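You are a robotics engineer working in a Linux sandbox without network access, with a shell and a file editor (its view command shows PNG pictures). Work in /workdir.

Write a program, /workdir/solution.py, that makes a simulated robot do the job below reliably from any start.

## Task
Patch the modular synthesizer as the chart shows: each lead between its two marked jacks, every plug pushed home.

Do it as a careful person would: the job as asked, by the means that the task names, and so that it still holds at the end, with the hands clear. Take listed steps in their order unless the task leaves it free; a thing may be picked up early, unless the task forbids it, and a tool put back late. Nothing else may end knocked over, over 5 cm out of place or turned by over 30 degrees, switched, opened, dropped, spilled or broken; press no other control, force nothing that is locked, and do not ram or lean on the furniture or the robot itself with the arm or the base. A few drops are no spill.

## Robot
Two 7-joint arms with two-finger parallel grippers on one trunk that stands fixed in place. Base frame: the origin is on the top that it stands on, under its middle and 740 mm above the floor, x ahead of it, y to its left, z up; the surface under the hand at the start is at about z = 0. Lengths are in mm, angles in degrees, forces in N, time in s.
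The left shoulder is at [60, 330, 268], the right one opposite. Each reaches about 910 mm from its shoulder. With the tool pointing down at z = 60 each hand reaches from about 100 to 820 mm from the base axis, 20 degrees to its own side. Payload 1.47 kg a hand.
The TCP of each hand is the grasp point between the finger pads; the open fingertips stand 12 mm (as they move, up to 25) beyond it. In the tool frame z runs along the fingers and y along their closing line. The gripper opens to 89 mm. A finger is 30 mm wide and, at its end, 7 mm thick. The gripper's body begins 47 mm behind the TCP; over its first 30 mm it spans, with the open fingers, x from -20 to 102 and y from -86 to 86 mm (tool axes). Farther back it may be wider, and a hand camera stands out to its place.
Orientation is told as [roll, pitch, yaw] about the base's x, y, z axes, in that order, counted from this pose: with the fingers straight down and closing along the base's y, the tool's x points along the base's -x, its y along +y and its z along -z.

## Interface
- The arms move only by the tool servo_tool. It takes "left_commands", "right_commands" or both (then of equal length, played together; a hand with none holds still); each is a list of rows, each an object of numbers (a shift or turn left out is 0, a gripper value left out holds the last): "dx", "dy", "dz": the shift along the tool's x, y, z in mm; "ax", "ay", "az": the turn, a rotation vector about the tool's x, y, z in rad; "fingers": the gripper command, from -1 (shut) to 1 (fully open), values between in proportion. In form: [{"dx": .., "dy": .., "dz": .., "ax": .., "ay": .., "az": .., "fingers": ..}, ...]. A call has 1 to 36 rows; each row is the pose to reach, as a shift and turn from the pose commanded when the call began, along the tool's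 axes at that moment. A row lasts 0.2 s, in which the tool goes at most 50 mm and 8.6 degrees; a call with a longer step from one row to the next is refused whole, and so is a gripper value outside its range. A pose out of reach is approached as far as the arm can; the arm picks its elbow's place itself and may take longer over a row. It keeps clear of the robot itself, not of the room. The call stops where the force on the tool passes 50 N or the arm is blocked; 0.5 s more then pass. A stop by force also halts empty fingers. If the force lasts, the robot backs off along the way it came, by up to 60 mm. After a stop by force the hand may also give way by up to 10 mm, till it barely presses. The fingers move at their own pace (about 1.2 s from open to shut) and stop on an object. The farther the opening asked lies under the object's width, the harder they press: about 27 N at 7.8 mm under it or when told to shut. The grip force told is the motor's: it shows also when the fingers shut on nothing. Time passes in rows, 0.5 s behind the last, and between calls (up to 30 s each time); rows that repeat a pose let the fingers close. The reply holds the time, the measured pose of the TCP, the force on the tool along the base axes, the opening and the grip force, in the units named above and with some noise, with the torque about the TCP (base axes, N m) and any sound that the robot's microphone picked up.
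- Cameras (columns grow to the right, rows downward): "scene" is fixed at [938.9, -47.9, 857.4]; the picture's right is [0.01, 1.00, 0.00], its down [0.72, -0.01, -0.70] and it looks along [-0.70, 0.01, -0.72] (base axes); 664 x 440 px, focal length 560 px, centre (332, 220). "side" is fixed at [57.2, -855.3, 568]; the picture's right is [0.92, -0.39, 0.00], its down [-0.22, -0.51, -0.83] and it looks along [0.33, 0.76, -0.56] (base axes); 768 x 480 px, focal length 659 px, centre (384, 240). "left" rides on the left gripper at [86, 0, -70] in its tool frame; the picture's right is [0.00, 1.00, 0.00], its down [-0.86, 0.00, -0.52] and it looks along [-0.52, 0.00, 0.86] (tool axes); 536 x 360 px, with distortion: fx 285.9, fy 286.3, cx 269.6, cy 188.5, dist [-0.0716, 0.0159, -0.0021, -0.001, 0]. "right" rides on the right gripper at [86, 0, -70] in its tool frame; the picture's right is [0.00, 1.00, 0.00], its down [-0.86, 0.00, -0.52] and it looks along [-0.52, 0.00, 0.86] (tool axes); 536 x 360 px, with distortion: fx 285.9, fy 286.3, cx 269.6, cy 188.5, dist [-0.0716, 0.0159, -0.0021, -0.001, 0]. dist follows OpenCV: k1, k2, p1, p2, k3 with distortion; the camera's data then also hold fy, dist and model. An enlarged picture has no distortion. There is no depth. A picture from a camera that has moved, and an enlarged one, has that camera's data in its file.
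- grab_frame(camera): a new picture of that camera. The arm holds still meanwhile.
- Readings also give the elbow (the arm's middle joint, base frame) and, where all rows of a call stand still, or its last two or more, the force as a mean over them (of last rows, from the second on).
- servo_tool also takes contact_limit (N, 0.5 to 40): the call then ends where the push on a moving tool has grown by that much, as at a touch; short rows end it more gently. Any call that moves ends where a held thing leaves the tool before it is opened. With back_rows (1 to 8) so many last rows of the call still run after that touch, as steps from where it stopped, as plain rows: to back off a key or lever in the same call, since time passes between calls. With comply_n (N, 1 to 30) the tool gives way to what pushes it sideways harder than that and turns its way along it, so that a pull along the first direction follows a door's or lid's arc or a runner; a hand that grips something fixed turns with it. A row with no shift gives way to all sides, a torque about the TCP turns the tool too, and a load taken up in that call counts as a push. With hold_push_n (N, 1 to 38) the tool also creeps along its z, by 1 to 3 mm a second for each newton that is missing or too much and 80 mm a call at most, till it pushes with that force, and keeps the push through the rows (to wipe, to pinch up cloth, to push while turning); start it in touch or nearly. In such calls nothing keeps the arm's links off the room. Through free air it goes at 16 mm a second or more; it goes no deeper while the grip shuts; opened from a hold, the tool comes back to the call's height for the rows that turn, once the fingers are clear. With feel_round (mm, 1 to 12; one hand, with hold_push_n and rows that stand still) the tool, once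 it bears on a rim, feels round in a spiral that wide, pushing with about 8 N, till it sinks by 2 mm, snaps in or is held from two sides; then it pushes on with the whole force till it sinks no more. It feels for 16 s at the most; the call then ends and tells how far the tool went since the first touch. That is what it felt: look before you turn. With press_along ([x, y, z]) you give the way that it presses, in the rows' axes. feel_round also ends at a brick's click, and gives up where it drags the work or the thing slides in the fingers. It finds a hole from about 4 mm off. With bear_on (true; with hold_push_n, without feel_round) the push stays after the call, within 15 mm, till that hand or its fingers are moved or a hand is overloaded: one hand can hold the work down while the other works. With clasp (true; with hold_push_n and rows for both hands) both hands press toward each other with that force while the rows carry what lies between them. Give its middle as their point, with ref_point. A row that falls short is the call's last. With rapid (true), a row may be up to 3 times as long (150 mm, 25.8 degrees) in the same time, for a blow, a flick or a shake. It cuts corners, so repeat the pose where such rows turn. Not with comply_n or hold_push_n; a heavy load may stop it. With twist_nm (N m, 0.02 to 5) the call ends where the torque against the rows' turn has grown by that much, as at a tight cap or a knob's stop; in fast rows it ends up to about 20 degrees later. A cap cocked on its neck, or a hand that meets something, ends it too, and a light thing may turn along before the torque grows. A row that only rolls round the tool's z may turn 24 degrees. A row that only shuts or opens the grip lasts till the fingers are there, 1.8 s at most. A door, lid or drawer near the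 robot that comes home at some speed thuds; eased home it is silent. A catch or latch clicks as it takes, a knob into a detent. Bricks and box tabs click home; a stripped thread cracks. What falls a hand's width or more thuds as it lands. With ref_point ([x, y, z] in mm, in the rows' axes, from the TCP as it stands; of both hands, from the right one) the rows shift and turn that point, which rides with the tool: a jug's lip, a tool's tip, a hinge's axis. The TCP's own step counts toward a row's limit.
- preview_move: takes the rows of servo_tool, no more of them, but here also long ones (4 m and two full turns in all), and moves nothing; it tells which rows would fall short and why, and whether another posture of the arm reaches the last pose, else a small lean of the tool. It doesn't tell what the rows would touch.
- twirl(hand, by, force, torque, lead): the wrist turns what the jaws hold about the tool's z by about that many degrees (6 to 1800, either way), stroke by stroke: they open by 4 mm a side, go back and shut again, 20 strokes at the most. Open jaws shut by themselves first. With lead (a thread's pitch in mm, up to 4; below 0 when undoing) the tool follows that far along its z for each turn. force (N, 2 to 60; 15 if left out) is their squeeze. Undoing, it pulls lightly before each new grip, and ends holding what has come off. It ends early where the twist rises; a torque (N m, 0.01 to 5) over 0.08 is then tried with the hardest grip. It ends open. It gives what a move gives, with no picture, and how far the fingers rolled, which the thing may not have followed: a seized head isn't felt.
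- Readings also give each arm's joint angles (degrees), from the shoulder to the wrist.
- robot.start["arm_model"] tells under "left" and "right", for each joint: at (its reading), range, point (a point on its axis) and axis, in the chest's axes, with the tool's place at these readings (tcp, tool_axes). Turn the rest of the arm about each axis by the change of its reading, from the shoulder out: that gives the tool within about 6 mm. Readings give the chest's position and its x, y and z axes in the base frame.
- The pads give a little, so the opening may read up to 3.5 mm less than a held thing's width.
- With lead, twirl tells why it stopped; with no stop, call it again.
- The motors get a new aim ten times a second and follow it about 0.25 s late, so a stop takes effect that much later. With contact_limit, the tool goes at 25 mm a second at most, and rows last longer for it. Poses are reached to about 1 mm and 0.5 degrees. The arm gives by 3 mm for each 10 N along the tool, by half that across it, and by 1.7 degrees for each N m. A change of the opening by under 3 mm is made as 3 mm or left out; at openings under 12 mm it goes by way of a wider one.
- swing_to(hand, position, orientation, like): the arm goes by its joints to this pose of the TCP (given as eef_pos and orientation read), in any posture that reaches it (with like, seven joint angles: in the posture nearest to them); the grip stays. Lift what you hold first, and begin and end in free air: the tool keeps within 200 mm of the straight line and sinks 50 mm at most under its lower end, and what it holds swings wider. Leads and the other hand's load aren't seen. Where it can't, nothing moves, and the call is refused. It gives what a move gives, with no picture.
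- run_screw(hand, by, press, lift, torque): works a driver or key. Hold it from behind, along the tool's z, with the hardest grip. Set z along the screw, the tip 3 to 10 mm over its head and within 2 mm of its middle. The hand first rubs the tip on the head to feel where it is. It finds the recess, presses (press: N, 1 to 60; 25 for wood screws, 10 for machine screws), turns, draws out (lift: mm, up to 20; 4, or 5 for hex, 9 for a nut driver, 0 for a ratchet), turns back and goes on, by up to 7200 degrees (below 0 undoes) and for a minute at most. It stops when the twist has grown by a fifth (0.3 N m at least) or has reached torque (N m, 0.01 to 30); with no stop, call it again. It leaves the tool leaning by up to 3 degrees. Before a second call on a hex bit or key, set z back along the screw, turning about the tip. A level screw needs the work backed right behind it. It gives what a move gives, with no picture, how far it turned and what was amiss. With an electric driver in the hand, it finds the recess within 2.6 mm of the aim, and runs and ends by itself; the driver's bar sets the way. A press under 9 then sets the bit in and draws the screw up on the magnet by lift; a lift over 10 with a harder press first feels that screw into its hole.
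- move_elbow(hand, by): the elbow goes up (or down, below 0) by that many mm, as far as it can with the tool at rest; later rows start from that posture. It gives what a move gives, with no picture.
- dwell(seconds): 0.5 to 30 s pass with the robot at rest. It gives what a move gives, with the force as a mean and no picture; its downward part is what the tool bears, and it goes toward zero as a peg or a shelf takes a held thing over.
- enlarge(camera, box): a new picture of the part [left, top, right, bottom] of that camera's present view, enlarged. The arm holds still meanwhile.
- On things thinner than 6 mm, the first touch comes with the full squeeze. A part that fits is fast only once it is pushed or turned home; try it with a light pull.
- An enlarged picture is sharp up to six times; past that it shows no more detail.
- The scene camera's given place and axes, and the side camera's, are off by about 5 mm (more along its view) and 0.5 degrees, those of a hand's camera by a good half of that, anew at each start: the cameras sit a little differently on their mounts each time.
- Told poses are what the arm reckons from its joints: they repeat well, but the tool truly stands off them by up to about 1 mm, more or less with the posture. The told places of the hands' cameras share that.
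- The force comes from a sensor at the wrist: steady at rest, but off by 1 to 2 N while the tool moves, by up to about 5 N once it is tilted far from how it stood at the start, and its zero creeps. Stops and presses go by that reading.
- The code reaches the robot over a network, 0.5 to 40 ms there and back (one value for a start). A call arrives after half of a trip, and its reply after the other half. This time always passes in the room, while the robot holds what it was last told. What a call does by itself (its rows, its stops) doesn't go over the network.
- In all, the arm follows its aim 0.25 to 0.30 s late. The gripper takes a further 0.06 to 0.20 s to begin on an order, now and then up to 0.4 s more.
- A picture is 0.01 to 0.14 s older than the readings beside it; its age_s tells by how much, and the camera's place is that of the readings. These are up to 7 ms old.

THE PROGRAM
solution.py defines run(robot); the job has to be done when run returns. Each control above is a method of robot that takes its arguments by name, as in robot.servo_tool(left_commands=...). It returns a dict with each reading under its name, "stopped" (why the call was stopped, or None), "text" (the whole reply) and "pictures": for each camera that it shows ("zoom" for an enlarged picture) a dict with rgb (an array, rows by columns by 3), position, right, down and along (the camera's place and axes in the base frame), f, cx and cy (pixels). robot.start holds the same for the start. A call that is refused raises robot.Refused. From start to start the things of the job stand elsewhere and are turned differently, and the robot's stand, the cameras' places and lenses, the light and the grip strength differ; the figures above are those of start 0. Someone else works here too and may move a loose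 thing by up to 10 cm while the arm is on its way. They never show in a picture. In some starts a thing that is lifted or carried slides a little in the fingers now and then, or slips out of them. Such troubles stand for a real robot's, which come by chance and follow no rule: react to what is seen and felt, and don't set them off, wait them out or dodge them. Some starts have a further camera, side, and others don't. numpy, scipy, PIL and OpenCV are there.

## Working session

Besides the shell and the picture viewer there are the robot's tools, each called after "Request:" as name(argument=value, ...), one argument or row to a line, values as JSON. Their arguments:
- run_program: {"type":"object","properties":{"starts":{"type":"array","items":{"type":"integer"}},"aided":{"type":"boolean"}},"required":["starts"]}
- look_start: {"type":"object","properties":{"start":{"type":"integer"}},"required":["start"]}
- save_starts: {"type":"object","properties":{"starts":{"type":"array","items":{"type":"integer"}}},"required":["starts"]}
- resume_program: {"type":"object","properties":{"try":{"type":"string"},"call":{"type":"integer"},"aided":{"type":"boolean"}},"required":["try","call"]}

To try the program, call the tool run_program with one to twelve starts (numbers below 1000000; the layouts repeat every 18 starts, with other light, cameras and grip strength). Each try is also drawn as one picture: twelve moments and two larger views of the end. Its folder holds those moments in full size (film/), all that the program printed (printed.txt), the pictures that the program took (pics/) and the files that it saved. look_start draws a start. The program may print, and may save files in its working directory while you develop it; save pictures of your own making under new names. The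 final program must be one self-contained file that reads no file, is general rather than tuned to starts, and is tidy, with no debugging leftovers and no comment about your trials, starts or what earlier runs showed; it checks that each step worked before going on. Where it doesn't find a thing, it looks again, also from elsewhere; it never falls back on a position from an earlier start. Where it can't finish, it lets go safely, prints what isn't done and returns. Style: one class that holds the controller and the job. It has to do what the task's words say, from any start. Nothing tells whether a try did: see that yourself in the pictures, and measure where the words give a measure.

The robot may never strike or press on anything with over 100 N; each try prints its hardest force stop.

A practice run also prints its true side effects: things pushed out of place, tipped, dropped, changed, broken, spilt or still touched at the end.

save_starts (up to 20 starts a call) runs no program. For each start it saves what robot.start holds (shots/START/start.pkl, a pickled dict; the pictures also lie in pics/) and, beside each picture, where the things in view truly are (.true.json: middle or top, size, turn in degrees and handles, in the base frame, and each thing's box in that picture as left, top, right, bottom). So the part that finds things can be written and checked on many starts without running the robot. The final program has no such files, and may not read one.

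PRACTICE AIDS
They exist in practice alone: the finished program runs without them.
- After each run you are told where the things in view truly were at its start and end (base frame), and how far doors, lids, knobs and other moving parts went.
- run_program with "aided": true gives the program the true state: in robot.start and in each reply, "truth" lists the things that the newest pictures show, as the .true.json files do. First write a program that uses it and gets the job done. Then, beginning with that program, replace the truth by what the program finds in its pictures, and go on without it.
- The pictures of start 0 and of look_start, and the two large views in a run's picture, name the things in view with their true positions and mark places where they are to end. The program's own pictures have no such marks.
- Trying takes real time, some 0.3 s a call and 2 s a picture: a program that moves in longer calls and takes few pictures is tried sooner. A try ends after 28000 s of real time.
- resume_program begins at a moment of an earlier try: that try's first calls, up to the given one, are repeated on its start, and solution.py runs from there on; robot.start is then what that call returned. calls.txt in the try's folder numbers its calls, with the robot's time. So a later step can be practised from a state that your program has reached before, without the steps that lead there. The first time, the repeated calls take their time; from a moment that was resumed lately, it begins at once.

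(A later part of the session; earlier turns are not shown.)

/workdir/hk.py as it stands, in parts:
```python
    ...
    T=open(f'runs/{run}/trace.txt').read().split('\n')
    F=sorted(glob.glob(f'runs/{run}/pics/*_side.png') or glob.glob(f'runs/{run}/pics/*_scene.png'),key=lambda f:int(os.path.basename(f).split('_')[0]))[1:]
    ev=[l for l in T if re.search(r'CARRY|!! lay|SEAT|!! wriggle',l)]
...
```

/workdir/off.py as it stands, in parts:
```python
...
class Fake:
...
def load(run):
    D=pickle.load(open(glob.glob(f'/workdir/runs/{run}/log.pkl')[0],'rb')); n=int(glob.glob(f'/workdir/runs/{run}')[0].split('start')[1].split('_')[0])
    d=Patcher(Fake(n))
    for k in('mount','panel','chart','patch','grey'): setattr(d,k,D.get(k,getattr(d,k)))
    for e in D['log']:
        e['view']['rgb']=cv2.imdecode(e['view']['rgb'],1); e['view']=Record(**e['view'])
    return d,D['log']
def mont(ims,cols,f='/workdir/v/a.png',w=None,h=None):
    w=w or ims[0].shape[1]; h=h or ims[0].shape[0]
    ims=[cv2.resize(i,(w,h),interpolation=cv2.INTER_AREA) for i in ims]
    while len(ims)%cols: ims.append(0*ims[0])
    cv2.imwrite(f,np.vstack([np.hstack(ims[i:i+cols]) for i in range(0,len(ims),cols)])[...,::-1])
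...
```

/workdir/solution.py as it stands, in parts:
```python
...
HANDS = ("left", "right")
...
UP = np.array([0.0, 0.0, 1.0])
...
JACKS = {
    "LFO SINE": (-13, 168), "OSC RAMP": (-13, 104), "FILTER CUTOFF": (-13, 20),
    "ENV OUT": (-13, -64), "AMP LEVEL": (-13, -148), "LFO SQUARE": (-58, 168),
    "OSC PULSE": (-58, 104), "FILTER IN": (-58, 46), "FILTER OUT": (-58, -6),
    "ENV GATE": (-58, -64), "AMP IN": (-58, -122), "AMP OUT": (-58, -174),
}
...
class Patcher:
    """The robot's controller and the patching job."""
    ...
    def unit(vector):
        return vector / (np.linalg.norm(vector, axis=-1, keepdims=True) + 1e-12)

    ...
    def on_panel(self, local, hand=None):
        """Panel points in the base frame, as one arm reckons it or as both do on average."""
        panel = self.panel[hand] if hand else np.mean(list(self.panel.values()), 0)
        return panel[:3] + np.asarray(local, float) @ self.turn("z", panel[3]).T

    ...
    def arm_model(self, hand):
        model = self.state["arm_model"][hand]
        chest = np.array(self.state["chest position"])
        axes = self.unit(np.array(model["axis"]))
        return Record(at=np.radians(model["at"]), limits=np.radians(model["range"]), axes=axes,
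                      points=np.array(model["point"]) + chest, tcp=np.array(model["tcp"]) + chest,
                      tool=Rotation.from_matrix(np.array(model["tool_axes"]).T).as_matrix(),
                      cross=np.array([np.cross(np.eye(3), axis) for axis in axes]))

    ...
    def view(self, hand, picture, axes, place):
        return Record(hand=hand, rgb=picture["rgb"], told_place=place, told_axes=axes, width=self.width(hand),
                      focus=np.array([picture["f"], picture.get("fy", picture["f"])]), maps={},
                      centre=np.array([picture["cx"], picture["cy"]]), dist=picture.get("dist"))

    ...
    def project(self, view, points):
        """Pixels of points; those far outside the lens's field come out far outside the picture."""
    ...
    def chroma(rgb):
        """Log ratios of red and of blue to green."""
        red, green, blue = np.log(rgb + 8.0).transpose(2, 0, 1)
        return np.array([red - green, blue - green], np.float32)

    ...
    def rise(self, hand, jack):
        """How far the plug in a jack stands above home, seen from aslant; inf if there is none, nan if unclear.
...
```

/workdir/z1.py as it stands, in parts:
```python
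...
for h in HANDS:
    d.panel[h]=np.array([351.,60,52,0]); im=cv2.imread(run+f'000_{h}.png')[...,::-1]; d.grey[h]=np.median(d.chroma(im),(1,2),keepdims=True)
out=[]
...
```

View /workdir/v/a.png

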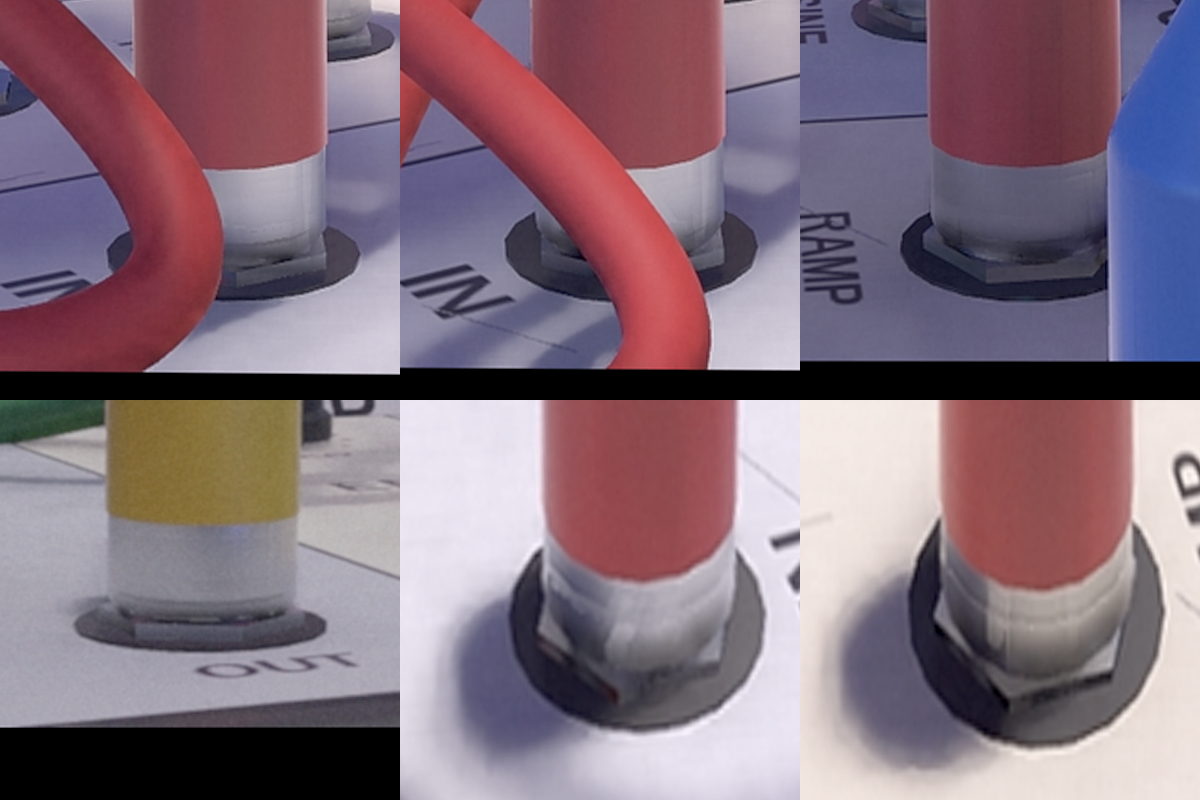

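Request:
run_program(
  starts=[6024,6025,6026,6027,6028,6029,7004,7007,7010,7013,7016,7019],
)

```text
start 6024: the program ran to its end; ended at 1059 s after 692 calls; force stops 0; side effects: none; picture: runs/041_start6024/film.png
truly, at the start (base frame, mm): red patch lead middle [360.0, 239.0, 4.0]; red patch plug middle [220.0, 221.0, 8.0], turned -73.0 degrees; red patch plug middle [234.0, 175.0, 8.0], turned -73.0 degrees; blue patch lead middle [486.0, 275.0, 5.0]; blue patch plug middle [367.0, 351.0, 8.0], turned -113.0 degrees; blue patch plug middle [349.0, 306.0, 8.0], turned -113.0 degrees; yellow patch lead middle [391.0, -530.0, 4.0]; yellow patch plug middle [257.0, -485.0, 8.0], turned -99.0 degrees; yellow patch plug middle [250.0, -532.0, 8.0], turned -99.0 degrees; green patch lead middle [426.0, -398.0, 4.0]; green patch plug middle [288.0, -363.0, 8.0], turned -94.0 degrees; green patch plug middle [285.0, -411.0, 8.0], turned -94.0 degrees; modular rate knob middle [412.0, 78.0, 62.0], turned to 135.0 degrees (shut 0.0, open 270.0); modular pitch knob middle [412.0, 14.0, 62.0], turned to 135.0 degrees (shut 0.0, open 270.0); modular volume knob middle [412.0, -238.0, 62.0], turned to 135.0 degrees (shut 0.0, open 270.0); modular decay knob middle [412.0, -154.0, 62.0], turned to 135.0 degrees (shut 0.0, open 270.0)
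truly, at the end (base frame, mm): red patch lead middle [363.0, -52.0, 149.0]; red patch plug middle [338.0, 14.0, 60.0], turned -68.0 degrees; red patch plug middle [293.0, -44.0, 60.0], turned 57.0 degrees; blue patch lead middle [277.0, -7.0, 98.0]; blue patch plug middle [338.0, 78.0, 60.0], turned -6.0 degrees; blue patch plug middle [338.0, -70.0, 60.0], turned -79.0 degrees; yellow patch lead middle [242.0, -170.0, 157.0]; yellow patch plug middle [293.0, -96.0, 60.0], turned 124.0 degrees; yellow patch plug middle [293.0, -212.0, 60.0], turned -163.0 degrees; green patch lead middle [310.0, -156.0, 99.0]; green patch plug middle [338.0, -154.0, 60.0], turned -71.0 degrees; green patch plug middle [338.0, -238.0, 60.0], turned 123.0 degrees; modular volume knob middle [412.0, -238.0, 62.0], turned to 135.0 degrees (shut 0.0, open 270.0)
truly, parts that move: modular rate knob turns from 0 (shut) to 270 (open) degrees: 135 at the start, 135 to 135 on the way, 135 at the end; modular pitch knob turns from 0 (shut) to 270 (open) degrees: 135 at the start, 135 to 135 on the way, 135 at the end; modular volume knob turns from 0 (shut) to 270 (open) degrees: 135 at the start, 135 to 135 on the way, 135 at the end; modular decay knob turns from 0 (shut) to 270 (open) degrees: 135 at the start, 135 to 135 on the way, 135 at the end; modular tone knob turns from 0 (shut) to 270 (open) degrees: 135 at the start, 135 to 135 on the way, 135 at the end

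start 6025: the program ran to its end; ended at 1019 s after 699 calls; force stops 0; side effects: none; picture: runs/041_start6025/film.png
truly, at the start (base frame, mm): red patch lead middle [285.0, 267.0, 5.0]; red patch plug middle [149.0, 248.0, 8.0], turned -72.0 degrees; red patch plug middle [156.0, 201.0, 8.0], turned -70.0 degrees; blue patch lead middle [312.0, 339.0, 5.0]; blue patch plug middle [167.0, 363.0, 8.0], turned -90.0 degrees; blue patch plug middle [180.0, 325.0, 8.0], turned -96.0 degrees; yellow patch lead middle [470.0, -353.0, 4.0]; yellow patch plug middle [337.0, -399.0, 8.0], turned -61.0 degrees; yellow patch plug middle [360.0, -441.0, 8.0], turned -61.0 degrees; green patch lead middle [338.0, -291.0, 4.0]; green patch plug middle [196.0, -268.0, 8.0], turned -81.0 degrees; green patch plug middle [204.0, -315.0, 8.0], turned -80.0 degrees; modular pitch knob middle [412.0, 64.0, 62.0], turned to 135.0 degrees (shut 0.0, open 270.0); modular rate knob middle [412.0, 128.0, 62.0], turned to 135.0 degrees (shut 0.0, open 270.0); modular volume knob middle [412.0, -188.0, 62.0], turned to 135.0 degrees (shut 0.0, open 270.0); modular tone knob middle [412.0, -20.0, 62.0], turned to 135.0 degrees (shut 0.0, open 270.0)
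truly, at the end (base frame, mm): red patch lead middle [281.0, 72.0, 123.0]; red patch plug middle [293.0, 6.0, 60.0], turned -169.0 degrees; red patch plug middle [338.0, 64.0, 60.0], turned -92.0 degrees; blue patch lead middle [321.0, 95.0, 111.0]; blue patch plug middle [338.0, -20.0, 60.0], turned -49.0 degrees; blue patch plug middle [338.0, 128.0, 60.0], turned -59.0 degrees; yellow patch lead middle [297.0, -160.0, 100.0]; yellow patch plug middle [293.0, -46.0, 60.0], turned 58.0 degrees; yellow patch plug middle [293.0, -162.0, 60.0], turned -137.0 degrees; green patch lead middle [373.0, -105.0, 91.0]; green patch plug middle [338.0, -188.0, 60.0], turned -121.0 degrees; green patch plug middle [338.0, -104.0, 60.0], turned 145.0 degrees; modular volume knob middle [412.0, -188.0, 62.0], turned to 135.0 degrees (shut 0.0, open 270.0)
truly, parts that move: modular pitch knob turns from 0 (shut) to 270 (open) degrees: 135 at the start, 135 to 135 on the way, 135 at the end; modular rate knob turns from 0 (shut) to 270 (open) degrees: 135 at the start, 135 to 135 on the way, 135 at the end; modular volume knob turns from 0 (shut) to 270 (open) degrees: 135 at the start, 135 to 135 on the way, 135 at the end; modular tone knob turns from 0 (shut) to 270 (open) degrees: 135 at the start, 135 to 135 on the way, 135 at the end; modular decay knob turns from 0 (shut) to 270 (open) degrees: 135 at the start, 135 to 135 on the way, 135 at the end

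start 6026: the program ran to its end; ended at 1119 s after 765 calls; force stops 0; side effects: none; picture: runs/041_start6026/film.png
truly, at the start (base frame, mm): red patch lead middle [224.0, 217.0, 4.0]; red patch plug middle [82.0, 213.0, 8.0], turned -79.0 degrees; red patch plug middle [92.0, 166.0, 8.0], turned -79.0 degrees; blue patch lead middle [354.0, 289.0, 4.0]; blue patch plug middle [213.0, 282.0, 8.0], turned -77.0 degrees; blue patch plug middle [224.0, 235.0, 8.0], turned -76.0 degrees; yellow patch lead middle [287.0, -433.0, 4.0]; yellow patch plug middle [148.0, -422.0, 8.0], turned -85.0 degrees; yellow patch plug middle [148.0, -461.0, 8.0], turned -88.0 degrees; green patch lead middle [354.0, -337.0, 4.0]; green patch plug middle [211.0, -303.0, 8.0], turned -97.0 degrees; green patch plug middle [221.0, -342.0, 8.0], turned -101.0 degrees; modular volume knob middle [362.0, -188.0, 62.0], turned to 135.0 degrees (shut 0.0, open 270.0); modular rate knob middle [362.0, 128.0, 62.0], turned to 135.0 degrees (shut 0.0, open 270.0); modular pitch knob middle [362.0, 64.0, 62.0], turned to 135.0 degrees (shut 0.0, open 270.0); modular decay knob middle [362.0, -104.0, 62.0], turned to 135.0 degrees (shut 0.0, open 270.0)
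truly, at the end (base frame, mm): red patch lead middle [267.0, 99.0, 141.0]; red patch plug middle [288.0, 64.0, 60.0], turned 63.0 degrees; red patch plug middle [243.0, 6.0, 60.0], turned 21.0 degrees; blue patch lead middle [277.0, 42.0, 98.0]; blue patch plug middle [288.0, 128.0, 60.0], turned -59.0 degrees; blue patch plug middle [288.0, -20.0, 60.0], turned 18.0 degrees; yellow patch lead middle [221.0, -118.0, 180.0]; yellow patch plug middle [243.0, -46.0, 60.0], turned 53.0 degrees; yellow patch plug middle [243.0, -162.0, 60.0], turned -152.0 degrees; green patch lead middle [283.0, -104.0, 109.0]; green patch plug middle [288.0, -104.0, 60.0], turned -65.0 degrees; green patch plug middle [288.0, -188.0, 60.0], turned -160.0 degrees; modular volume knob middle [362.0, -188.0, 62.0], turned to 135.0 degrees (shut 0.0, open 270.0)
truly, parts that move: modular volume knob turns from 0 (shut) to 270 (open) degrees: 135 at the start, 135 to 135 on the way, 135 at the end; modular rate knob turns from 0 (shut) to 270 (open) degrees: 135 at the start, 135 to 135 on the way, 135 at the end; modular pitch knob turns from 0 (shut) to 270 (open) degrees: 135 at the start, 135 to 135 on the way, 135 at the end; modular decay knob turns from 0 (shut) to 270 (open) degrees: 135 at the start, 135 to 135 on the way, 135 at the end; modular tone knob turns from 0 (shut) to 270 (open) degrees: 135 at the start, 135 to 135 on the way, 135 at the end

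start 6027: the program ran to its end; ended at 1288 s after 879 calls; force stops 0; side effects: none; picture: runs/041_start6027/film.png
truly, at the start (base frame, mm): red patch lead middle [349.0, 267.0, 5.0]; red patch plug middle [212.0, 298.0, 8.0], turned -95.0 degrees; red patch plug middle [207.0, 250.0, 8.0], turned -95.0 degrees; blue patch lead middle [405.0, 319.0, 4.0]; blue patch plug middle [284.0, 391.0, 8.0], turned -111.0 degrees; blue patch plug middle [267.0, 347.0, 8.0], turned -111.0 degrees; yellow patch lead middle [273.0, -461.0, 4.0]; yellow patch plug middle [174.0, -360.0, 8.0], turned -126.0 degrees; yellow patch plug middle [146.0, -399.0, 8.0], turned -126.0 degrees; green patch lead middle [328.0, -233.0, 4.0]; green patch plug middle [184.0, -222.0, 8.0], turned -74.0 degrees; green patch plug middle [197.0, -268.0, 8.0], turned -74.0 degrees; modular volume knob middle [412.0, -138.0, 62.0], turned to 135.0 degrees (shut 0.0, open 270.0); modular decay knob middle [412.0, -54.0, 62.0], turned to 135.0 degrees (shut 0.0, open 270.0); modular rate knob middle [412.0, 178.0, 62.0], turned to 135.0 degrees (shut 0.0, open 270.0); modular pitch knob middle [412.0, 114.0, 62.0], turned to 135.0 degrees (shut 0.0, open 270.0)
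truly, at the end (base frame, mm): red patch lead middle [321.0, 107.0, 92.0]; red patch plug middle [338.0, 114.0, 60.0], turned 10.0 degrees; red patch plug middle [293.0, 56.0, 60.0], turned 118.0 degrees; blue patch lead middle [314.0, 118.0, 102.0]; blue patch plug middle [338.0, 178.0, 60.0], turned 8.0 degrees; blue patch plug middle [338.0, 30.0, 60.0], turned 131.0 degrees; yellow patch lead middle [318.0, -90.0, 139.0]; yellow patch plug middle [293.0, 4.0, 60.0], turned 86.0 degrees; yellow patch plug middle [293.0, -112.0, 60.0], turned -139.0 degrees; green patch lead middle [383.0, -93.0, 172.0]; green patch plug middle [338.0, -138.0, 60.0], turned -122.0 degrees; green patch plug middle [338.0, -54.0, 60.0], turned -66.0 degrees; modular rate knob middle [412.0, 178.0, 62.0], turned to 135.0 degrees (shut 0.0, open 270.0)
truly, parts that move: modular volume knob turns from 0 (shut) to 270 (open) degrees: 135 at the start, 135 to 135 on the way, 135 at the end; modular decay knob turns from 0 (shut) to 270 (open) degrees: 135 at the start, 135 to 135 on the way, 135 at the end; modular rate knob turns from 0 (shut) to 270 (open) degrees: 135 at the start, 135 to 135 on the way, 135 at the end; modular pitch knob turns from 0 (shut) to 270 (open) degrees: 135 at the start, 135 to 135 on the way, 135 at the end; modular tone knob turns from 0 (shut) to 270 (open) degrees: 135 at the start, 135 to 135 on the way, 135 at the end

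start 6028: the program ran to its end; ended at 1012 s after 679 calls; force stops 0; side effects: none; picture: runs/041_start6028/film.png
truly, at the start (base frame, mm): red patch lead middle [385.0, 401.0, 4.0]; red patch plug middle [245.0, 421.0, 8.0], turned -88.0 degrees; red patch plug middle [246.0, 373.0, 8.0], turned -88.0 degrees; blue patch lead middle [415.0, 522.0, 4.0]; blue patch plug middle [278.0, 559.0, 8.0], turned -95.0 degrees; blue patch plug middle [274.0, 511.0, 8.0], turned -95.0 degrees; yellow patch lead middle [394.0, -361.0, 4.0]; yellow patch plug middle [275.0, -286.0, 8.0], turned -112.0 degrees; yellow patch plug middle [257.0, -330.0, 8.0], turned -112.0 degrees; green patch lead middle [395.0, -143.0, 4.0]; green patch plug middle [253.0, -148.0, 8.0], turned -74.0 degrees; green patch plug middle [266.0, -194.0, 8.0], turned -74.0 degrees; modular rate knob middle [412.0, 278.0, 62.0], turned to 135.0 degrees (shut 0.0, open 270.0); modular volume knob middle [412.0, -38.0, 62.0], turned to 135.0 degrees (shut 0.0, open 270.0); modular decay knob middle [412.0, 46.0, 62.0], turned to 135.0 degrees (shut 0.0, open 270.0); modular pitch knob middle [412.0, 214.0, 62.0], turned to 135.0 degrees (shut 0.0, open 270.0)
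truly, at the end (base frame, mm): red patch lead middle [326.0, 209.0, 96.0]; red patch plug middle [338.0, 214.0, 60.0], turned 103.0 degrees; red patch plug middle [293.0, 156.0, 60.0], turned 174.0 degrees; blue patch lead middle [285.0, 211.0, 112.0]; blue patch plug middle [338.0, 278.0, 60.0], turned 6.0 degrees; blue patch plug middle [338.0, 130.0, 60.0], turned 175.0 degrees; yellow patch lead middle [355.0, 32.0, 153.0]; yellow patch plug middle [293.0, -12.0, 60.0], turned -137.0 degrees; yellow patch plug middle [293.0, 104.0, 60.0], turned -58.0 degrees; green patch lead middle [401.0, 3.0, 163.0]; green patch plug middle [338.0, 46.0, 60.0], turned -12.0 degrees; green patch plug middle [338.0, -38.0, 60.0], turned -149.0 degrees; modular rate knob middle [412.0, 278.0, 62.0], turned to 135.0 degrees (shut 0.0, open 270.0); modular pitch knob middle [412.0, 214.0, 62.0], turned to 135.0 degrees (shut 0.0, open 270.0); drum hoop middle [560.0, -525.0, 15.0], turned 90.0 degrees
truly, parts that move: modular rate knob turns from 0 (shut) to 270 (open) degrees: 135 at the start, 135 to 135 on the way, 135 at the end; modular volume knob turns from 0 (shut) to 270 (open) degrees: 135 at the start, 135 to 135 on the way, 135 at the end; modular decay knob turns from 0 (shut) to 270 (open) degrees: 135 at the start, 135 to 135 on the way, 135 at the end; modular pitch knob turns from 0 (shut) to 270 (open) degrees: 135 at the start, 135 to 135 on the way, 135 at the end; modular tone knob turns from 0 (shut) to 270 (open) degrees: 135 at the start, 135 to 135 on the way, 135 at the end

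start 6029: the program ran to its end; ended at 932 s after 653 calls; force stops 0; side effects: none; picture: runs/041_start6029/film.png
truly, at the start (base frame, mm): red patch lead middle [370.0, 266.0, 4.0]; red patch plug middle [238.0, 311.0, 8.0], turned -102.0 degrees; red patch plug middle [228.0, 264.0, 8.0], turned -102.0 degrees; blue patch lead middle [481.0, 388.0, 4.0]; blue patch plug middle [340.0, 388.0, 8.0], turned -80.0 degrees; blue patch plug middle [348.0, 341.0, 8.0], turned -80.0 degrees; yellow patch lead middle [368.0, -320.0, 4.0]; yellow patch plug middle [232.0, -360.0, 8.0], turned -64.0 degrees; yellow patch plug middle [253.0, -403.0, 8.0], turned -64.0 degrees; green patch lead middle [253.0, -227.0, 4.0]; green patch plug middle [181.0, -135.0, 8.0], turned -82.0 degrees; green patch plug middle [187.0, -182.0, 8.0], turned -82.0 degrees; modular volume knob middle [412.0, -138.0, 62.0], turned to 135.0 degrees (shut 0.0, open 270.0); modular pitch knob middle [412.0, 114.0, 62.0], turned to 135.0 degrees (shut 0.0, open 270.0); modular rate knob middle [412.0, 178.0, 62.0], turned to 135.0 degrees (shut 0.0, open 270.0); modular decay knob middle [412.0, -54.0, 62.0], turned to 135.0 degrees (shut 0.0, open 270.0)
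truly, at the end (base frame, mm): red patch lead middle [332.0, 69.0, 87.0]; red patch plug middle [338.0, 114.0, 60.0], turned -65.0 degrees; red patch plug middle [293.0, 56.0, 60.0], turned -158.0 degrees; blue patch lead middle [325.0, 130.0, 143.0]; blue patch plug middle [338.0, 178.0, 60.0], turned -11.0 degrees; blue patch plug middle [338.0, 30.0, 60.0], turned 127.0 degrees; yellow patch lead middle [317.0, -86.0, 103.0]; yellow patch plug middle [293.0, 4.0, 60.0], turned 80.0 degrees; yellow patch plug middle [293.0, -112.0, 60.0], turned 64.0 degrees; green patch lead middle [285.0, -119.0, 77.0]; green patch plug middle [338.0, -138.0, 61.0], turned -115.0 degrees; green patch plug middle [338.0, -54.0, 60.0], turned -116.0 degrees; modular rate knob middle [412.0, 178.0, 62.0], turned to 135.0 degrees (shut 0.0, open 270.0)
truly, parts that move: modular volume knob turns from 0 (shut) to 270 (open) degrees: 135 at the start, 135 to 135 on the way, 135 at the end; modular pitch knob turns from 0 (shut) to 270 (open) degrees: 135 at the start, 135 to 135 on the way, 135 at the end; modular rate knob turns from 0 (shut) to 270 (open) degrees: 135 at the start, 135 to 135 on the way, 135 at the end; modular decay knob turns from 0 (shut) to 270 (open) degrees: 135 at the start, 135 to 135 on the way, 135 at the end; modular tone knob turns from 0 (shut) to 270 (open) degrees: 135 at the start, 135 to 135 on the way, 135 at the end

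start 7004: the program ran to its end; ended at 1202 s after 776 calls; force stops 0; side effects: none; picture: runs/041_start7004/film.png
truly, at the start (base frame, mm): red patch lead middle [472.0, 256.0, 4.0]; red patch plug middle [332.0, 272.0, 8.0], turned -87.0 degrees; red patch plug middle [335.0, 224.0, 8.0], turned -87.0 degrees; blue patch lead middle [327.0, 300.0, 4.0]; blue patch plug middle [196.0, 317.0, 8.0], turned -101.0 degrees; blue patch plug middle [187.0, 270.0, 8.0], turned -101.0 degrees; yellow patch lead middle [307.0, -380.0, 4.0]; yellow patch plug middle [164.0, -385.0, 8.0], turned -73.0 degrees; yellow patch plug middle [179.0, -431.0, 8.0], turned -73.0 degrees; green patch lead middle [492.0, -332.0, 4.0]; green patch plug middle [357.0, -290.0, 8.0], turned -97.0 degrees; green patch plug middle [351.0, -338.0, 8.0], turned -97.0 degrees; modular rate knob middle [412.0, 128.0, 62.0], turned to 135.0 degrees (shut 0.0, open 270.0); modular pitch knob middle [412.0, 64.0, 62.0], turned to 135.0 degrees (shut 0.0, open 270.0); modular volume knob middle [412.0, -188.0, 62.0], turned to 135.0 degrees (shut 0.0, open 270.0); modular tone knob middle [412.0, -20.0, 62.0], turned to 135.0 degrees (shut 0.0, open 270.0)
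truly, at the end (base frame, mm): red patch lead middle [300.0, -9.0, 92.0]; red patch plug middle [338.0, 64.0, 60.0], turned -68.0 degrees; red patch plug middle [293.0, 6.0, 60.0], turned 129.0 degrees; blue patch lead middle [311.0, 27.0, 145.0]; blue patch plug middle [338.0, -20.0, 60.0], turned -102.0 degrees; blue patch plug middle [338.0, 128.0, 60.0], turned -58.0 degrees; yellow patch lead middle [251.0, -115.0, 178.0]; yellow patch plug middle [293.0, -46.0, 60.0], turned -161.0 degrees; yellow patch plug middle [293.0, -162.0, 60.0], turned -140.0 degrees; green patch lead middle [315.0, -92.0, 150.0]; green patch plug middle [338.0, -104.0, 60.0], turned -67.0 degrees; green patch plug middle [338.0, -188.0, 60.0], turned -137.0 degrees; modular volume knob middle [412.0, -188.0, 62.0], turned to 135.0 degrees (shut 0.0, open 270.0)
truly, parts that move: modular rate knob turns from 0 (shut) to 270 (open) degrees: 135 at the start, 135 to 135 on the way, 135 at the end; modular pitch knob turns from 0 (shut) to 270 (open) degrees: 135 at the start, 135 to 135 on the way, 135 at the end; modular volume knob turns from 0 (shut) to 270 (open) degrees: 135 at the start, 135 to 135 on the way, 135 at the end; modular tone knob turns from 0 (shut) to 270 (open) degrees: 135 at the start, 135 to 135 on the way, 135 at the end; modular decay knob turns from 0 (shut) to 270 (open) degrees: 135 at the start, 135 to 135 on the way, 135 at the end

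start 7007: the program ran to its end; ended at 909 s after 627 calls; force stops 0; side effects: none; picture: runs/041_start7007/film.png
truly, at the start (base frame, mm): red patch lead middle [290.0, 257.0, 4.0]; red patch plug middle [192.0, 245.0, 8.0], turned -113.0 degrees; red patch plug middle [173.0, 201.0, 8.0], turned -113.0 degrees; blue patch lead middle [372.0, 374.0, 4.0]; blue patch plug middle [238.0, 418.0, 8.0], turned -98.0 degrees; blue patch plug middle [231.0, 371.0, 8.0], turned -98.0 degrees; yellow patch lead middle [422.0, -291.0, 4.0]; yellow patch plug middle [294.0, -351.0, 8.0], turned -55.0 degrees; yellow patch plug middle [321.0, -390.0, 8.0], turned -55.0 degrees; green patch lead middle [318.0, -335.0, 11.0]; green patch plug middle [200.0, -258.0, 8.0], turned -112.0 degrees; green patch plug middle [182.0, -302.0, 8.0], turned -112.0 degrees; modular rate knob middle [412.0, 178.0, 62.0], turned to 135.0 degrees (shut 0.0, open 270.0); modular volume knob middle [412.0, -138.0, 62.0], turned to 135.0 degrees (shut 0.0, open 270.0); modular pitch knob middle [412.0, 114.0, 62.0], turned to 135.0 degrees (shut 0.0, open 270.0); modular decay knob middle [412.0, -54.0, 62.0], turned to 135.0 degrees (shut 0.0, open 270.0)
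truly, at the end (base frame, mm): red patch lead middle [342.0, 18.0, 133.0]; red patch plug middle [293.0, 56.0, 60.0], turned 134.0 degrees; red patch plug middle [338.0, 114.0, 60.0], turned 65.0 degrees; blue patch lead middle [283.0, 111.0, 130.0]; blue patch plug middle [338.0, 178.0, 60.0], turned -39.0 degrees; blue patch plug middle [338.0, 30.0, 60.0], turned 91.0 degrees; yellow patch lead middle [263.0, -41.0, 83.0]; yellow patch plug middle [293.0, 4.0, 60.0], turned -122.0 degrees; yellow patch plug middle [293.0, -112.0, 60.0], turned -152.0 degrees; green patch lead middle [360.0, -115.0, 182.0]; green patch plug middle [338.0, -138.0, 60.0], turned -136.0 degrees; green patch plug middle [338.0, -54.0, 60.0], turned -69.0 degrees; modular rate knob middle [412.0, 178.0, 62.0], turned to 135.0 degrees (shut 0.0, open 270.0)
truly, parts that move: modular rate knob turns from 0 (shut) to 270 (open) degrees: 135 at the start, 135 to 135 on the way, 135 at the end; modular volume knob turns from 0 (shut) to 270 (open) degrees: 135 at the start, 135 to 135 on the way, 135 at the end; modular pitch knob turns from 0 (shut) to 270 (open) degrees: 135 at the start, 135 to 135 on the way, 135 at the end; modular decay knob turns from 0 (shut) to 270 (open) degrees: 135 at the start, 135 to 135 on the way, 135 at the end; modular tone knob turns from 0 (shut) to 270 (open) degrees: 135 at the start, 135 to 135 on the way, 135 at the end

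start 7010: the program ran to its end; ended at 996 s after 707 calls; force stops 0; side effects: none; picture: runs/041_start7010/film.png
truly, at the start (base frame, mm): red patch lead middle [416.0, 377.0, 4.0]; red patch plug middle [276.0, 363.0, 8.0], turned -74.0 degrees; red patch plug middle [289.0, 317.0, 8.0], turned -74.0 degrees; blue patch lead middle [476.0, 516.0, 4.0]; blue patch plug middle [340.0, 480.0, 8.0], turned -66.0 degrees; blue patch plug middle [360.0, 436.0, 8.0], turned -66.0 degrees; yellow patch lead middle [307.0, -276.0, 4.0]; yellow patch plug middle [172.0, -234.0, 8.0], turned -97.0 degrees; yellow patch plug middle [166.0, -282.0, 8.0], turned -97.0 degrees; green patch lead middle [466.0, -293.0, 4.0]; green patch plug middle [342.0, -224.0, 8.0], turned -109.0 degrees; green patch plug middle [326.0, -270.0, 8.0], turned -109.0 degrees; modular pitch knob middle [412.0, 164.0, 62.0], turned to 135.0 degrees (shut 0.0, open 270.0); modular rate knob middle [412.0, 228.0, 62.0], turned to 135.0 degrees (shut 0.0, open 270.0); modular tone knob middle [412.0, 80.0, 62.0], turned to 135.0 degrees (shut 0.0, open 270.0); modular volume knob middle [412.0, -88.0, 62.0], turned to 135.0 degrees (shut 0.0, open 270.0)
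truly, at the end (base frame, mm): red patch lead middle [267.0, 137.0, 89.0]; red patch plug middle [338.0, 164.0, 60.0], turned -20.0 degrees; red patch plug middle [293.0, 106.0, 60.0], turned 69.0 degrees; blue patch lead middle [289.0, 177.0, 92.0]; blue patch plug middle [338.0, 80.0, 60.0], turned -50.0 degrees; blue patch plug middle [338.0, 228.0, 60.0], turned -5.0 degrees; yellow patch lead middle [343.0, -7.0, 163.0]; yellow patch plug middle [293.0, -62.0, 60.0], turned -135.0 degrees; yellow patch plug middle [293.0, 54.0, 60.0], turned -48.0 degrees; green patch lead middle [370.0, -44.0, 192.0]; green patch plug middle [338.0, -4.0, 60.0], turned -68.0 degrees; green patch plug middle [338.0, -88.0, 60.0], turned -146.0 degrees; modular rate knob middle [412.0, 228.0, 62.0], turned to 135.0 degrees (shut 0.0, open 270.0); drum hoop middle [560.0, -575.0, 15.0], turned 90.0 degrees; modular pitch knob middle [412.0, 164.0, 62.0], turned to 135.0 degrees (shut 0.0, open 270.0)
truly, parts that move: modular pitch knob turns from 0 (shut) to 270 (open) degrees: 135 at the start, 135 to 135 on the way, 135 at the end; modular rate knob turns from 0 (shut) to 270 (open) degrees: 135 at the start, 135 to 135 on the way, 135 at the end; modular tone knob turns from 0 (shut) to 270 (open) degrees: 135 at the start, 135 to 135 on the way, 135 at the end; modular volume knob turns from 0 (shut) to 270 (open) degrees: 135 at the start, 135 to 135 on the way, 135 at the end; modular decay knob turns from 0 (shut) to 270 (open) degrees: 135 at the start, 135 to 135 on the way, 135 at the end

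start 7013: the program ran to its end; ended at 1509 s after 970 calls; force stops 0; side effects: none; picture: runs/041_start7013/film.png
truly, at the start (base frame, mm): red patch lead middle [245.0, 133.0, 28.0]; red patch plug middle [187.0, 249.0, 8.0], turned -117.0 degrees; red patch plug middle [171.0, 205.0, 8.0], turned -110.0 degrees; blue patch lead middle [356.0, 342.0, 4.0]; blue patch plug middle [231.0, 407.0, 8.0], turned -108.0 degrees; blue patch plug middle [217.0, 362.0, 8.0], turned -108.0 degrees; yellow patch lead middle [397.0, -329.0, 4.0]; yellow patch plug middle [256.0, -332.0, 8.0], turned -79.0 degrees; yellow patch plug middle [265.0, -379.0, 8.0], turned -79.0 degrees; green patch lead middle [240.0, -152.0, 4.0]; green patch plug middle [154.0, -98.0, 8.0], turned -57.0 degrees; green patch plug middle [180.0, -138.0, 8.0], turned -57.0 degrees; modular volume knob middle [412.0, -88.0, 62.0], turned to 135.0 degrees (shut 0.0, open 270.0); modular decay knob middle [412.0, -4.0, 62.0], turned to 135.0 degrees (shut 0.0, open 270.0); modular pitch knob middle [412.0, 164.0, 62.0], turned to 135.0 degrees (shut 0.0, open 270.0); modular rate knob middle [412.0, 228.0, 62.0], turned to 135.0 degrees (shut 0.0, open 270.0)
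truly, at the end (base frame, mm): red patch lead middle [339.0, 157.0, 104.0]; red patch plug middle [293.0, 106.0, 60.0], turned -20.0 degrees; red patch plug middle [338.0, 164.0, 60.0], turned 108.0 degrees; blue patch lead middle [304.0, 150.0, 92.0]; blue patch plug middle [338.0, 228.0, 60.0], turned 125.0 degrees; blue patch plug middle [338.0, 80.0, 60.0], turned 158.0 degrees; yellow patch lead middle [344.0, -42.0, 140.0]; yellow patch plug middle [293.0, 54.0, 60.0], turned 105.0 degrees; yellow patch plug middle [293.0, -62.0, 60.0], turned -91.0 degrees; green patch lead middle [283.0, -64.0, 94.0]; green patch plug middle [338.0, -88.0, 60.0], turned -125.0 degrees; green patch plug middle [338.0, -4.0, 60.0], turned -139.0 degrees; modular rate knob middle [412.0, 228.0, 62.0], turned to 135.0 degrees (shut 0.0, open 270.0); drum hoop middle [560.0, -575.0, 15.0], turned 90.0 degrees; modular pitch knob middle [412.0, 164.0, 62.0], turned to 135.0 degrees (shut 0.0, open 270.0)
truly, parts that move: modular volume knob turns from 0 (shut) to 270 (open) degrees: 135 at the start, 135 to 135 on the way, 135 at the end; modular decay knob turns from 0 (shut) to 270 (open) degrees: 135 at the start, 135 to 135 on the way, 135 at the end; modular pitch knob turns from 0 (shut) to 270 (open) degrees: 135 at the start, 135 to 135 on the way, 135 at the end; modular rate knob turns from 0 (shut) to 270 (open) degrees: 135 at the start, 135 to 135 on the way, 135 at the end; modular tone knob turns from 0 (shut) to 270 (open) degrees: 135 at the start, 135 to 135 on the way, 135 at the end

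start 7016: the program ran to its end; ended at 1024 s after 701 calls; force stops 0; side effects: none; picture: runs/041_start7016/film.png
truly, at the start (base frame, mm): red patch lead middle [224.0, 217.0, 4.0]; red patch plug middle [83.0, 213.0, 8.0], turned -79.0 degrees; red patch plug middle [92.0, 166.0, 8.0], turned -79.0 degrees; blue patch lead middle [354.0, 289.0, 4.0]; blue patch plug middle [213.0, 282.0, 8.0], turned -77.0 degrees; blue patch plug middle [224.0, 235.0, 8.0], turned -76.0 degrees; yellow patch lead middle [287.0, -433.0, 4.0]; yellow patch plug middle [148.0, -422.0, 8.0], turned -85.0 degrees; yellow patch plug middle [148.0, -461.0, 8.0], turned -88.0 degrees; green patch lead middle [354.0, -337.0, 4.0]; green patch plug middle [210.0, -303.0, 8.0], turned -97.0 degrees; green patch plug middle [221.0, -342.0, 8.0], turned -101.0 degrees; modular rate knob middle [362.0, 128.0, 62.0], turned to 135.0 degrees (shut 0.0, open 270.0); modular pitch knob middle [362.0, 64.0, 62.0], turned to 135.0 degrees (shut 0.0, open 270.0); modular tone knob middle [362.0, -20.0, 62.0], turned to 135.0 degrees (shut 0.0, open 270.0); modular volume knob middle [362.0, -188.0, 62.0], turned to 135.0 degrees (shut 0.0, open 270.0)
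truly, at the end (base frame, mm): red patch lead middle [265.0, 50.0, 191.0]; red patch plug middle [288.0, 64.0, 60.0], turned -19.0 degrees; red patch plug middle [243.0, 6.0, 60.0], turned 48.0 degrees; blue patch lead middle [267.0, 42.0, 98.0]; blue patch plug middle [288.0, 128.0, 60.0], turned -58.0 degrees; blue patch plug middle [288.0, -20.0, 60.0], turned 149.0 degrees; yellow patch lead middle [197.0, -106.0, 176.0]; yellow patch plug middle [243.0, -46.0, 60.0], turned -119.0 degrees; yellow patch plug middle [243.0, -162.0, 60.0], turned -165.0 degrees; green patch lead middle [327.0, -146.0, 189.0]; green patch plug middle [288.0, -104.0, 60.0], turned -66.0 degrees; green patch plug middle [288.0, -188.0, 60.0], turned -159.0 degrees; modular volume knob middle [362.0, -188.0, 62.0], turned to 135.0 degrees (shut 0.0, open 270.0)
truly, parts that move: modular rate knob turns from 0 (shut) to 270 (open) degrees: 135 at the start, 135 to 135 on the way, 135 at the end; modular pitch knob turns from 0 (shut) to 270 (open) degrees: 135 at the start, 135 to 135 on the way, 135 at the end; modular tone knob turns from 0 (shut) to 270 (open) degrees: 135 at the start, 135 to 135 on the way, 135 at the end; modular volume knob turns from 0 (shut) to 270 (open) degrees: 135 at the start, 135 to 135 on the way, 135 at the end; modular decay knob turns from 0 (shut) to 270 (open) degrees: 135 at the start, 135 to 135 on the way, 135 at the end

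start 7019: the program ran to its end; ended at 1498 s after 986 calls; force stops 0; side effects: none; picture: runs/041_start7019/film.png
truly, at the start (base frame, mm): red patch lead middle [370.0, 266.0, 4.0]; red patch plug middle [238.0, 311.0, 8.0], turned -102.0 degrees; red patch plug middle [228.0, 264.0, 8.0], turned -102.0 degrees; blue patch lead middle [481.0, 388.0, 4.0]; blue patch plug middle [340.0, 388.0, 8.0], turned -80.0 degrees; blue patch plug middle [348.0, 341.0, 8.0], turned -80.0 degrees; yellow patch lead middle [368.0, -320.0, 4.0]; yellow patch plug middle [232.0, -359.0, 8.0], turned -64.0 degrees; yellow patch plug middle [254.0, -403.0, 8.0], turned -64.0 degrees; green patch lead middle [254.0, -227.0, 4.0]; green patch plug middle [181.0, -135.0, 8.0], turned -82.0 degrees; green patch plug middle [187.0, -182.0, 8.0], turned -82.0 degrees; modular volume knob middle [412.0, -138.0, 62.0], turned to 135.0 degrees (shut 0.0, open 270.0); modular rate knob middle [412.0, 178.0, 62.0], turned to 135.0 degrees (shut 0.0, open 270.0); modular pitch knob middle [412.0, 114.0, 62.0], turned to 135.0 degrees (shut 0.0, open 270.0); modular decay knob middle [412.0, -54.0, 62.0], turned to 135.0 degrees (shut 0.0, open 270.0)
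truly, at the end (base frame, mm): red patch lead middle [332.0, 133.0, 92.0]; red patch plug middle [338.0, 114.0, 60.0], turned -66.0 degrees; red patch plug middle [293.0, 56.0, 60.0], turned 80.0 degrees; blue patch lead middle [377.0, 97.0, 97.0]; blue patch plug middle [338.0, 30.0, 60.0], turned -51.0 degrees; blue patch plug middle [338.0, 178.0, 60.0], turned -8.0 degrees; yellow patch lead middle [260.0, -75.0, 166.0]; yellow patch plug middle [293.0, 4.0, 60.0], turned 50.0 degrees; yellow patch plug middle [293.0, -112.0, 60.0], turned -150.0 degrees; green patch lead middle [275.0, -82.0, 100.0]; green patch plug middle [338.0, -138.0, 60.0], turned -123.0 degrees; green patch plug middle [338.0, -54.0, 60.0], turned -115.0 degrees; modular rate knob middle [412.0, 178.0, 62.0], turned to 135.0 degrees (shut 0.0, open 270.0)
truly, parts that move: modular volume knob turns from 0 (shut) to 270 (open) degrees: 135 at the start, 135 to 135 on the way, 135 at the end; modular rate knob turns from 0 (shut) to 270 (open) degrees: 135 at the start, 135 to 135 on the way, 135 at the end; modular pitch knob turns from 0 (shut) to 270 (open) degrees: 135 at the start, 135 to 135 on the way, 135 at the end; modular decay knob turns from 0 (shut) to 270 (open) degrees: 135 at the start, 135 to 135 on the way, 135 at the end; modular tone knob turns from 0 (shut) to 270 (open) degrees: 135 at the start, 135 to 135 on the way, 135 at the end
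```

```bash
cd /workdir; cmp solution.py final_039.py && echo same; grep -n -i -E "open\(|pickle|truth|debug|trial|start [0-9]|TODO|import " solution.py; grep -n "print(" solution.py; grep -c "^class " solution.py; tail -8 solution.py
```

```text
same
7:import itertools
8:from types import SimpleNamespace as Record
10:import cv2
11:import numpy as np
12:from scipy.ndimage import distance_transform_edt, gaussian_filter1d, label, map_coordinates, maximum_filter
13:from scipy.optimize import least_squares
14:from scipy.spatial import cKDTree
15:from scipy.spatial.transform import Rotation
1673:                print("A call was refused:", refusal)
1676:            print("Not done: the synthesizer or its chart was not found.")
1678:            print("Not done: no plug is home in", ", ".join(self.missing()))
1
        if not self.patch:
            print("Not done: the synthesizer or its chart was not found.")
        elif self.missing():
            print("Not done: no plug is home in", ", ".join(self.missing()))


def run(robot):
    Patcher(robot).job()
```

```bash
cd /workdir; cmp solution.py final_039.py && echo same; for d in runs/040_* runs/041_*; do cmp -s $d/solution.py solution.py || echo "differs $d"; [ -s $d/printed.txt ] && echo "$d: $(cat $d/printed.txt)"; done; echo checked; cat > z2.py <<'E'
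from off import *
import json,os
def go(run,n,panel,jack):
    pics=f'runs/{run}/pics/'
    d=Patcher(Fake(n))
    d.patch={'red':['OSC RAMP','FILTER IN'],'blue':['LFO SINE','FILTER CUTOFF'],'yellow':['FILTER OUT','AMP IN'],'green':['ENV OUT','AMP LEVEL']}
    hand='left' if JACKS[jack][1]>0 else 'right'
    for h in HANDS:
        d.panel[h]=np.r_[panel,52,0.]; im=cv2.imread(pics+f'000_{h}.png')[...,::-1]; d.grey[h]=np.median(d.chroma(im),(1,2),keepdims=True)
    out=[]
    for f in sorted(glob.glob(pics+'*_zoom.json'),key=lambda f:int(os.path.basename(f).split('_')[0])):
        J=json.load(open(f)); J['rgb']=cv2.imread(f[:-4]+'png')[...,::-1].copy()
        v=d.view(hand,J,np.array([J[k] for k in('right','down','along')]),np.array(J['position']))
        c=d.on_panel([*JACKS[jack],0],hand)
        p=d.project(v,(c+20*UP)[None])[0]
        if np.abs(p-[268,178]).max()>45: continue
        fr=d.unit((v.told_place-c)*[1,1,0]); s=np.cross(UP,fr); res=[]
        for dy in (-2,-1,0,1,2):
            d.panel[hand]=np.r_[np.r_[panel,52]+dy*s,0]; d.look=lambda *a,v=v:v
            res.append(round(float(d.rise(hand,jack)),1))
        d.panel[hand]=np.r_[panel,52,0.]
        print(os.path.basename(f),'dist %.0f'%np.linalg.norm(v.told_place-c),res)
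        Y,Z=np.meshgrid(np.arange(-16,16,.08),np.arange(20,-12,-.08))
        p=d.project(v,c+8*fr+Y[...,None]*s+Z[...,None]*UP).astype(np.float32)
        im=(255*(cv2.remap(v.rgb,p[...,0],p[...,1],cv2.INTER_CUBIC)/255.)**.7).astype(np.uint8)
        cv2.putText(im,os.path.basename(f)[:4],(5,20),0,.7,(255,255,255),2); out.append(im)
    return out
mont(go('041_start6029',6029,[351.,10],'AMP LEVEL')[:8],4)
E
python z2.py
```

```text
same
checked
432_zoom.json dist 199 [-0.1, -0.1, -0.1, -0.1, -0.1]
690_zoom.json dist 386 [0.9, 0.7, 0.5, 0.5, 0.5]
```

View /workdir/runs/041_start6029/film.png

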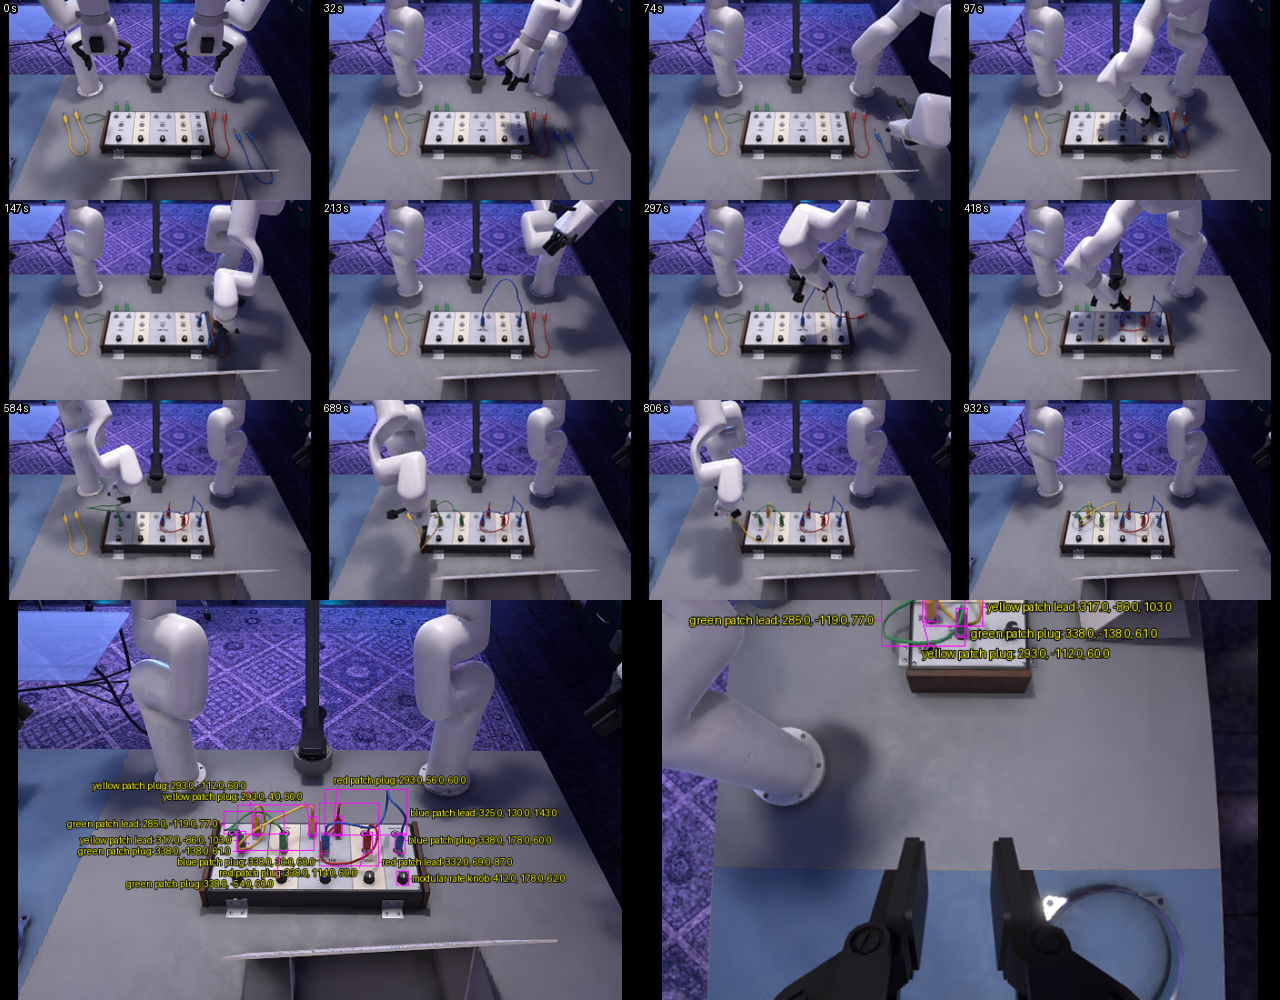

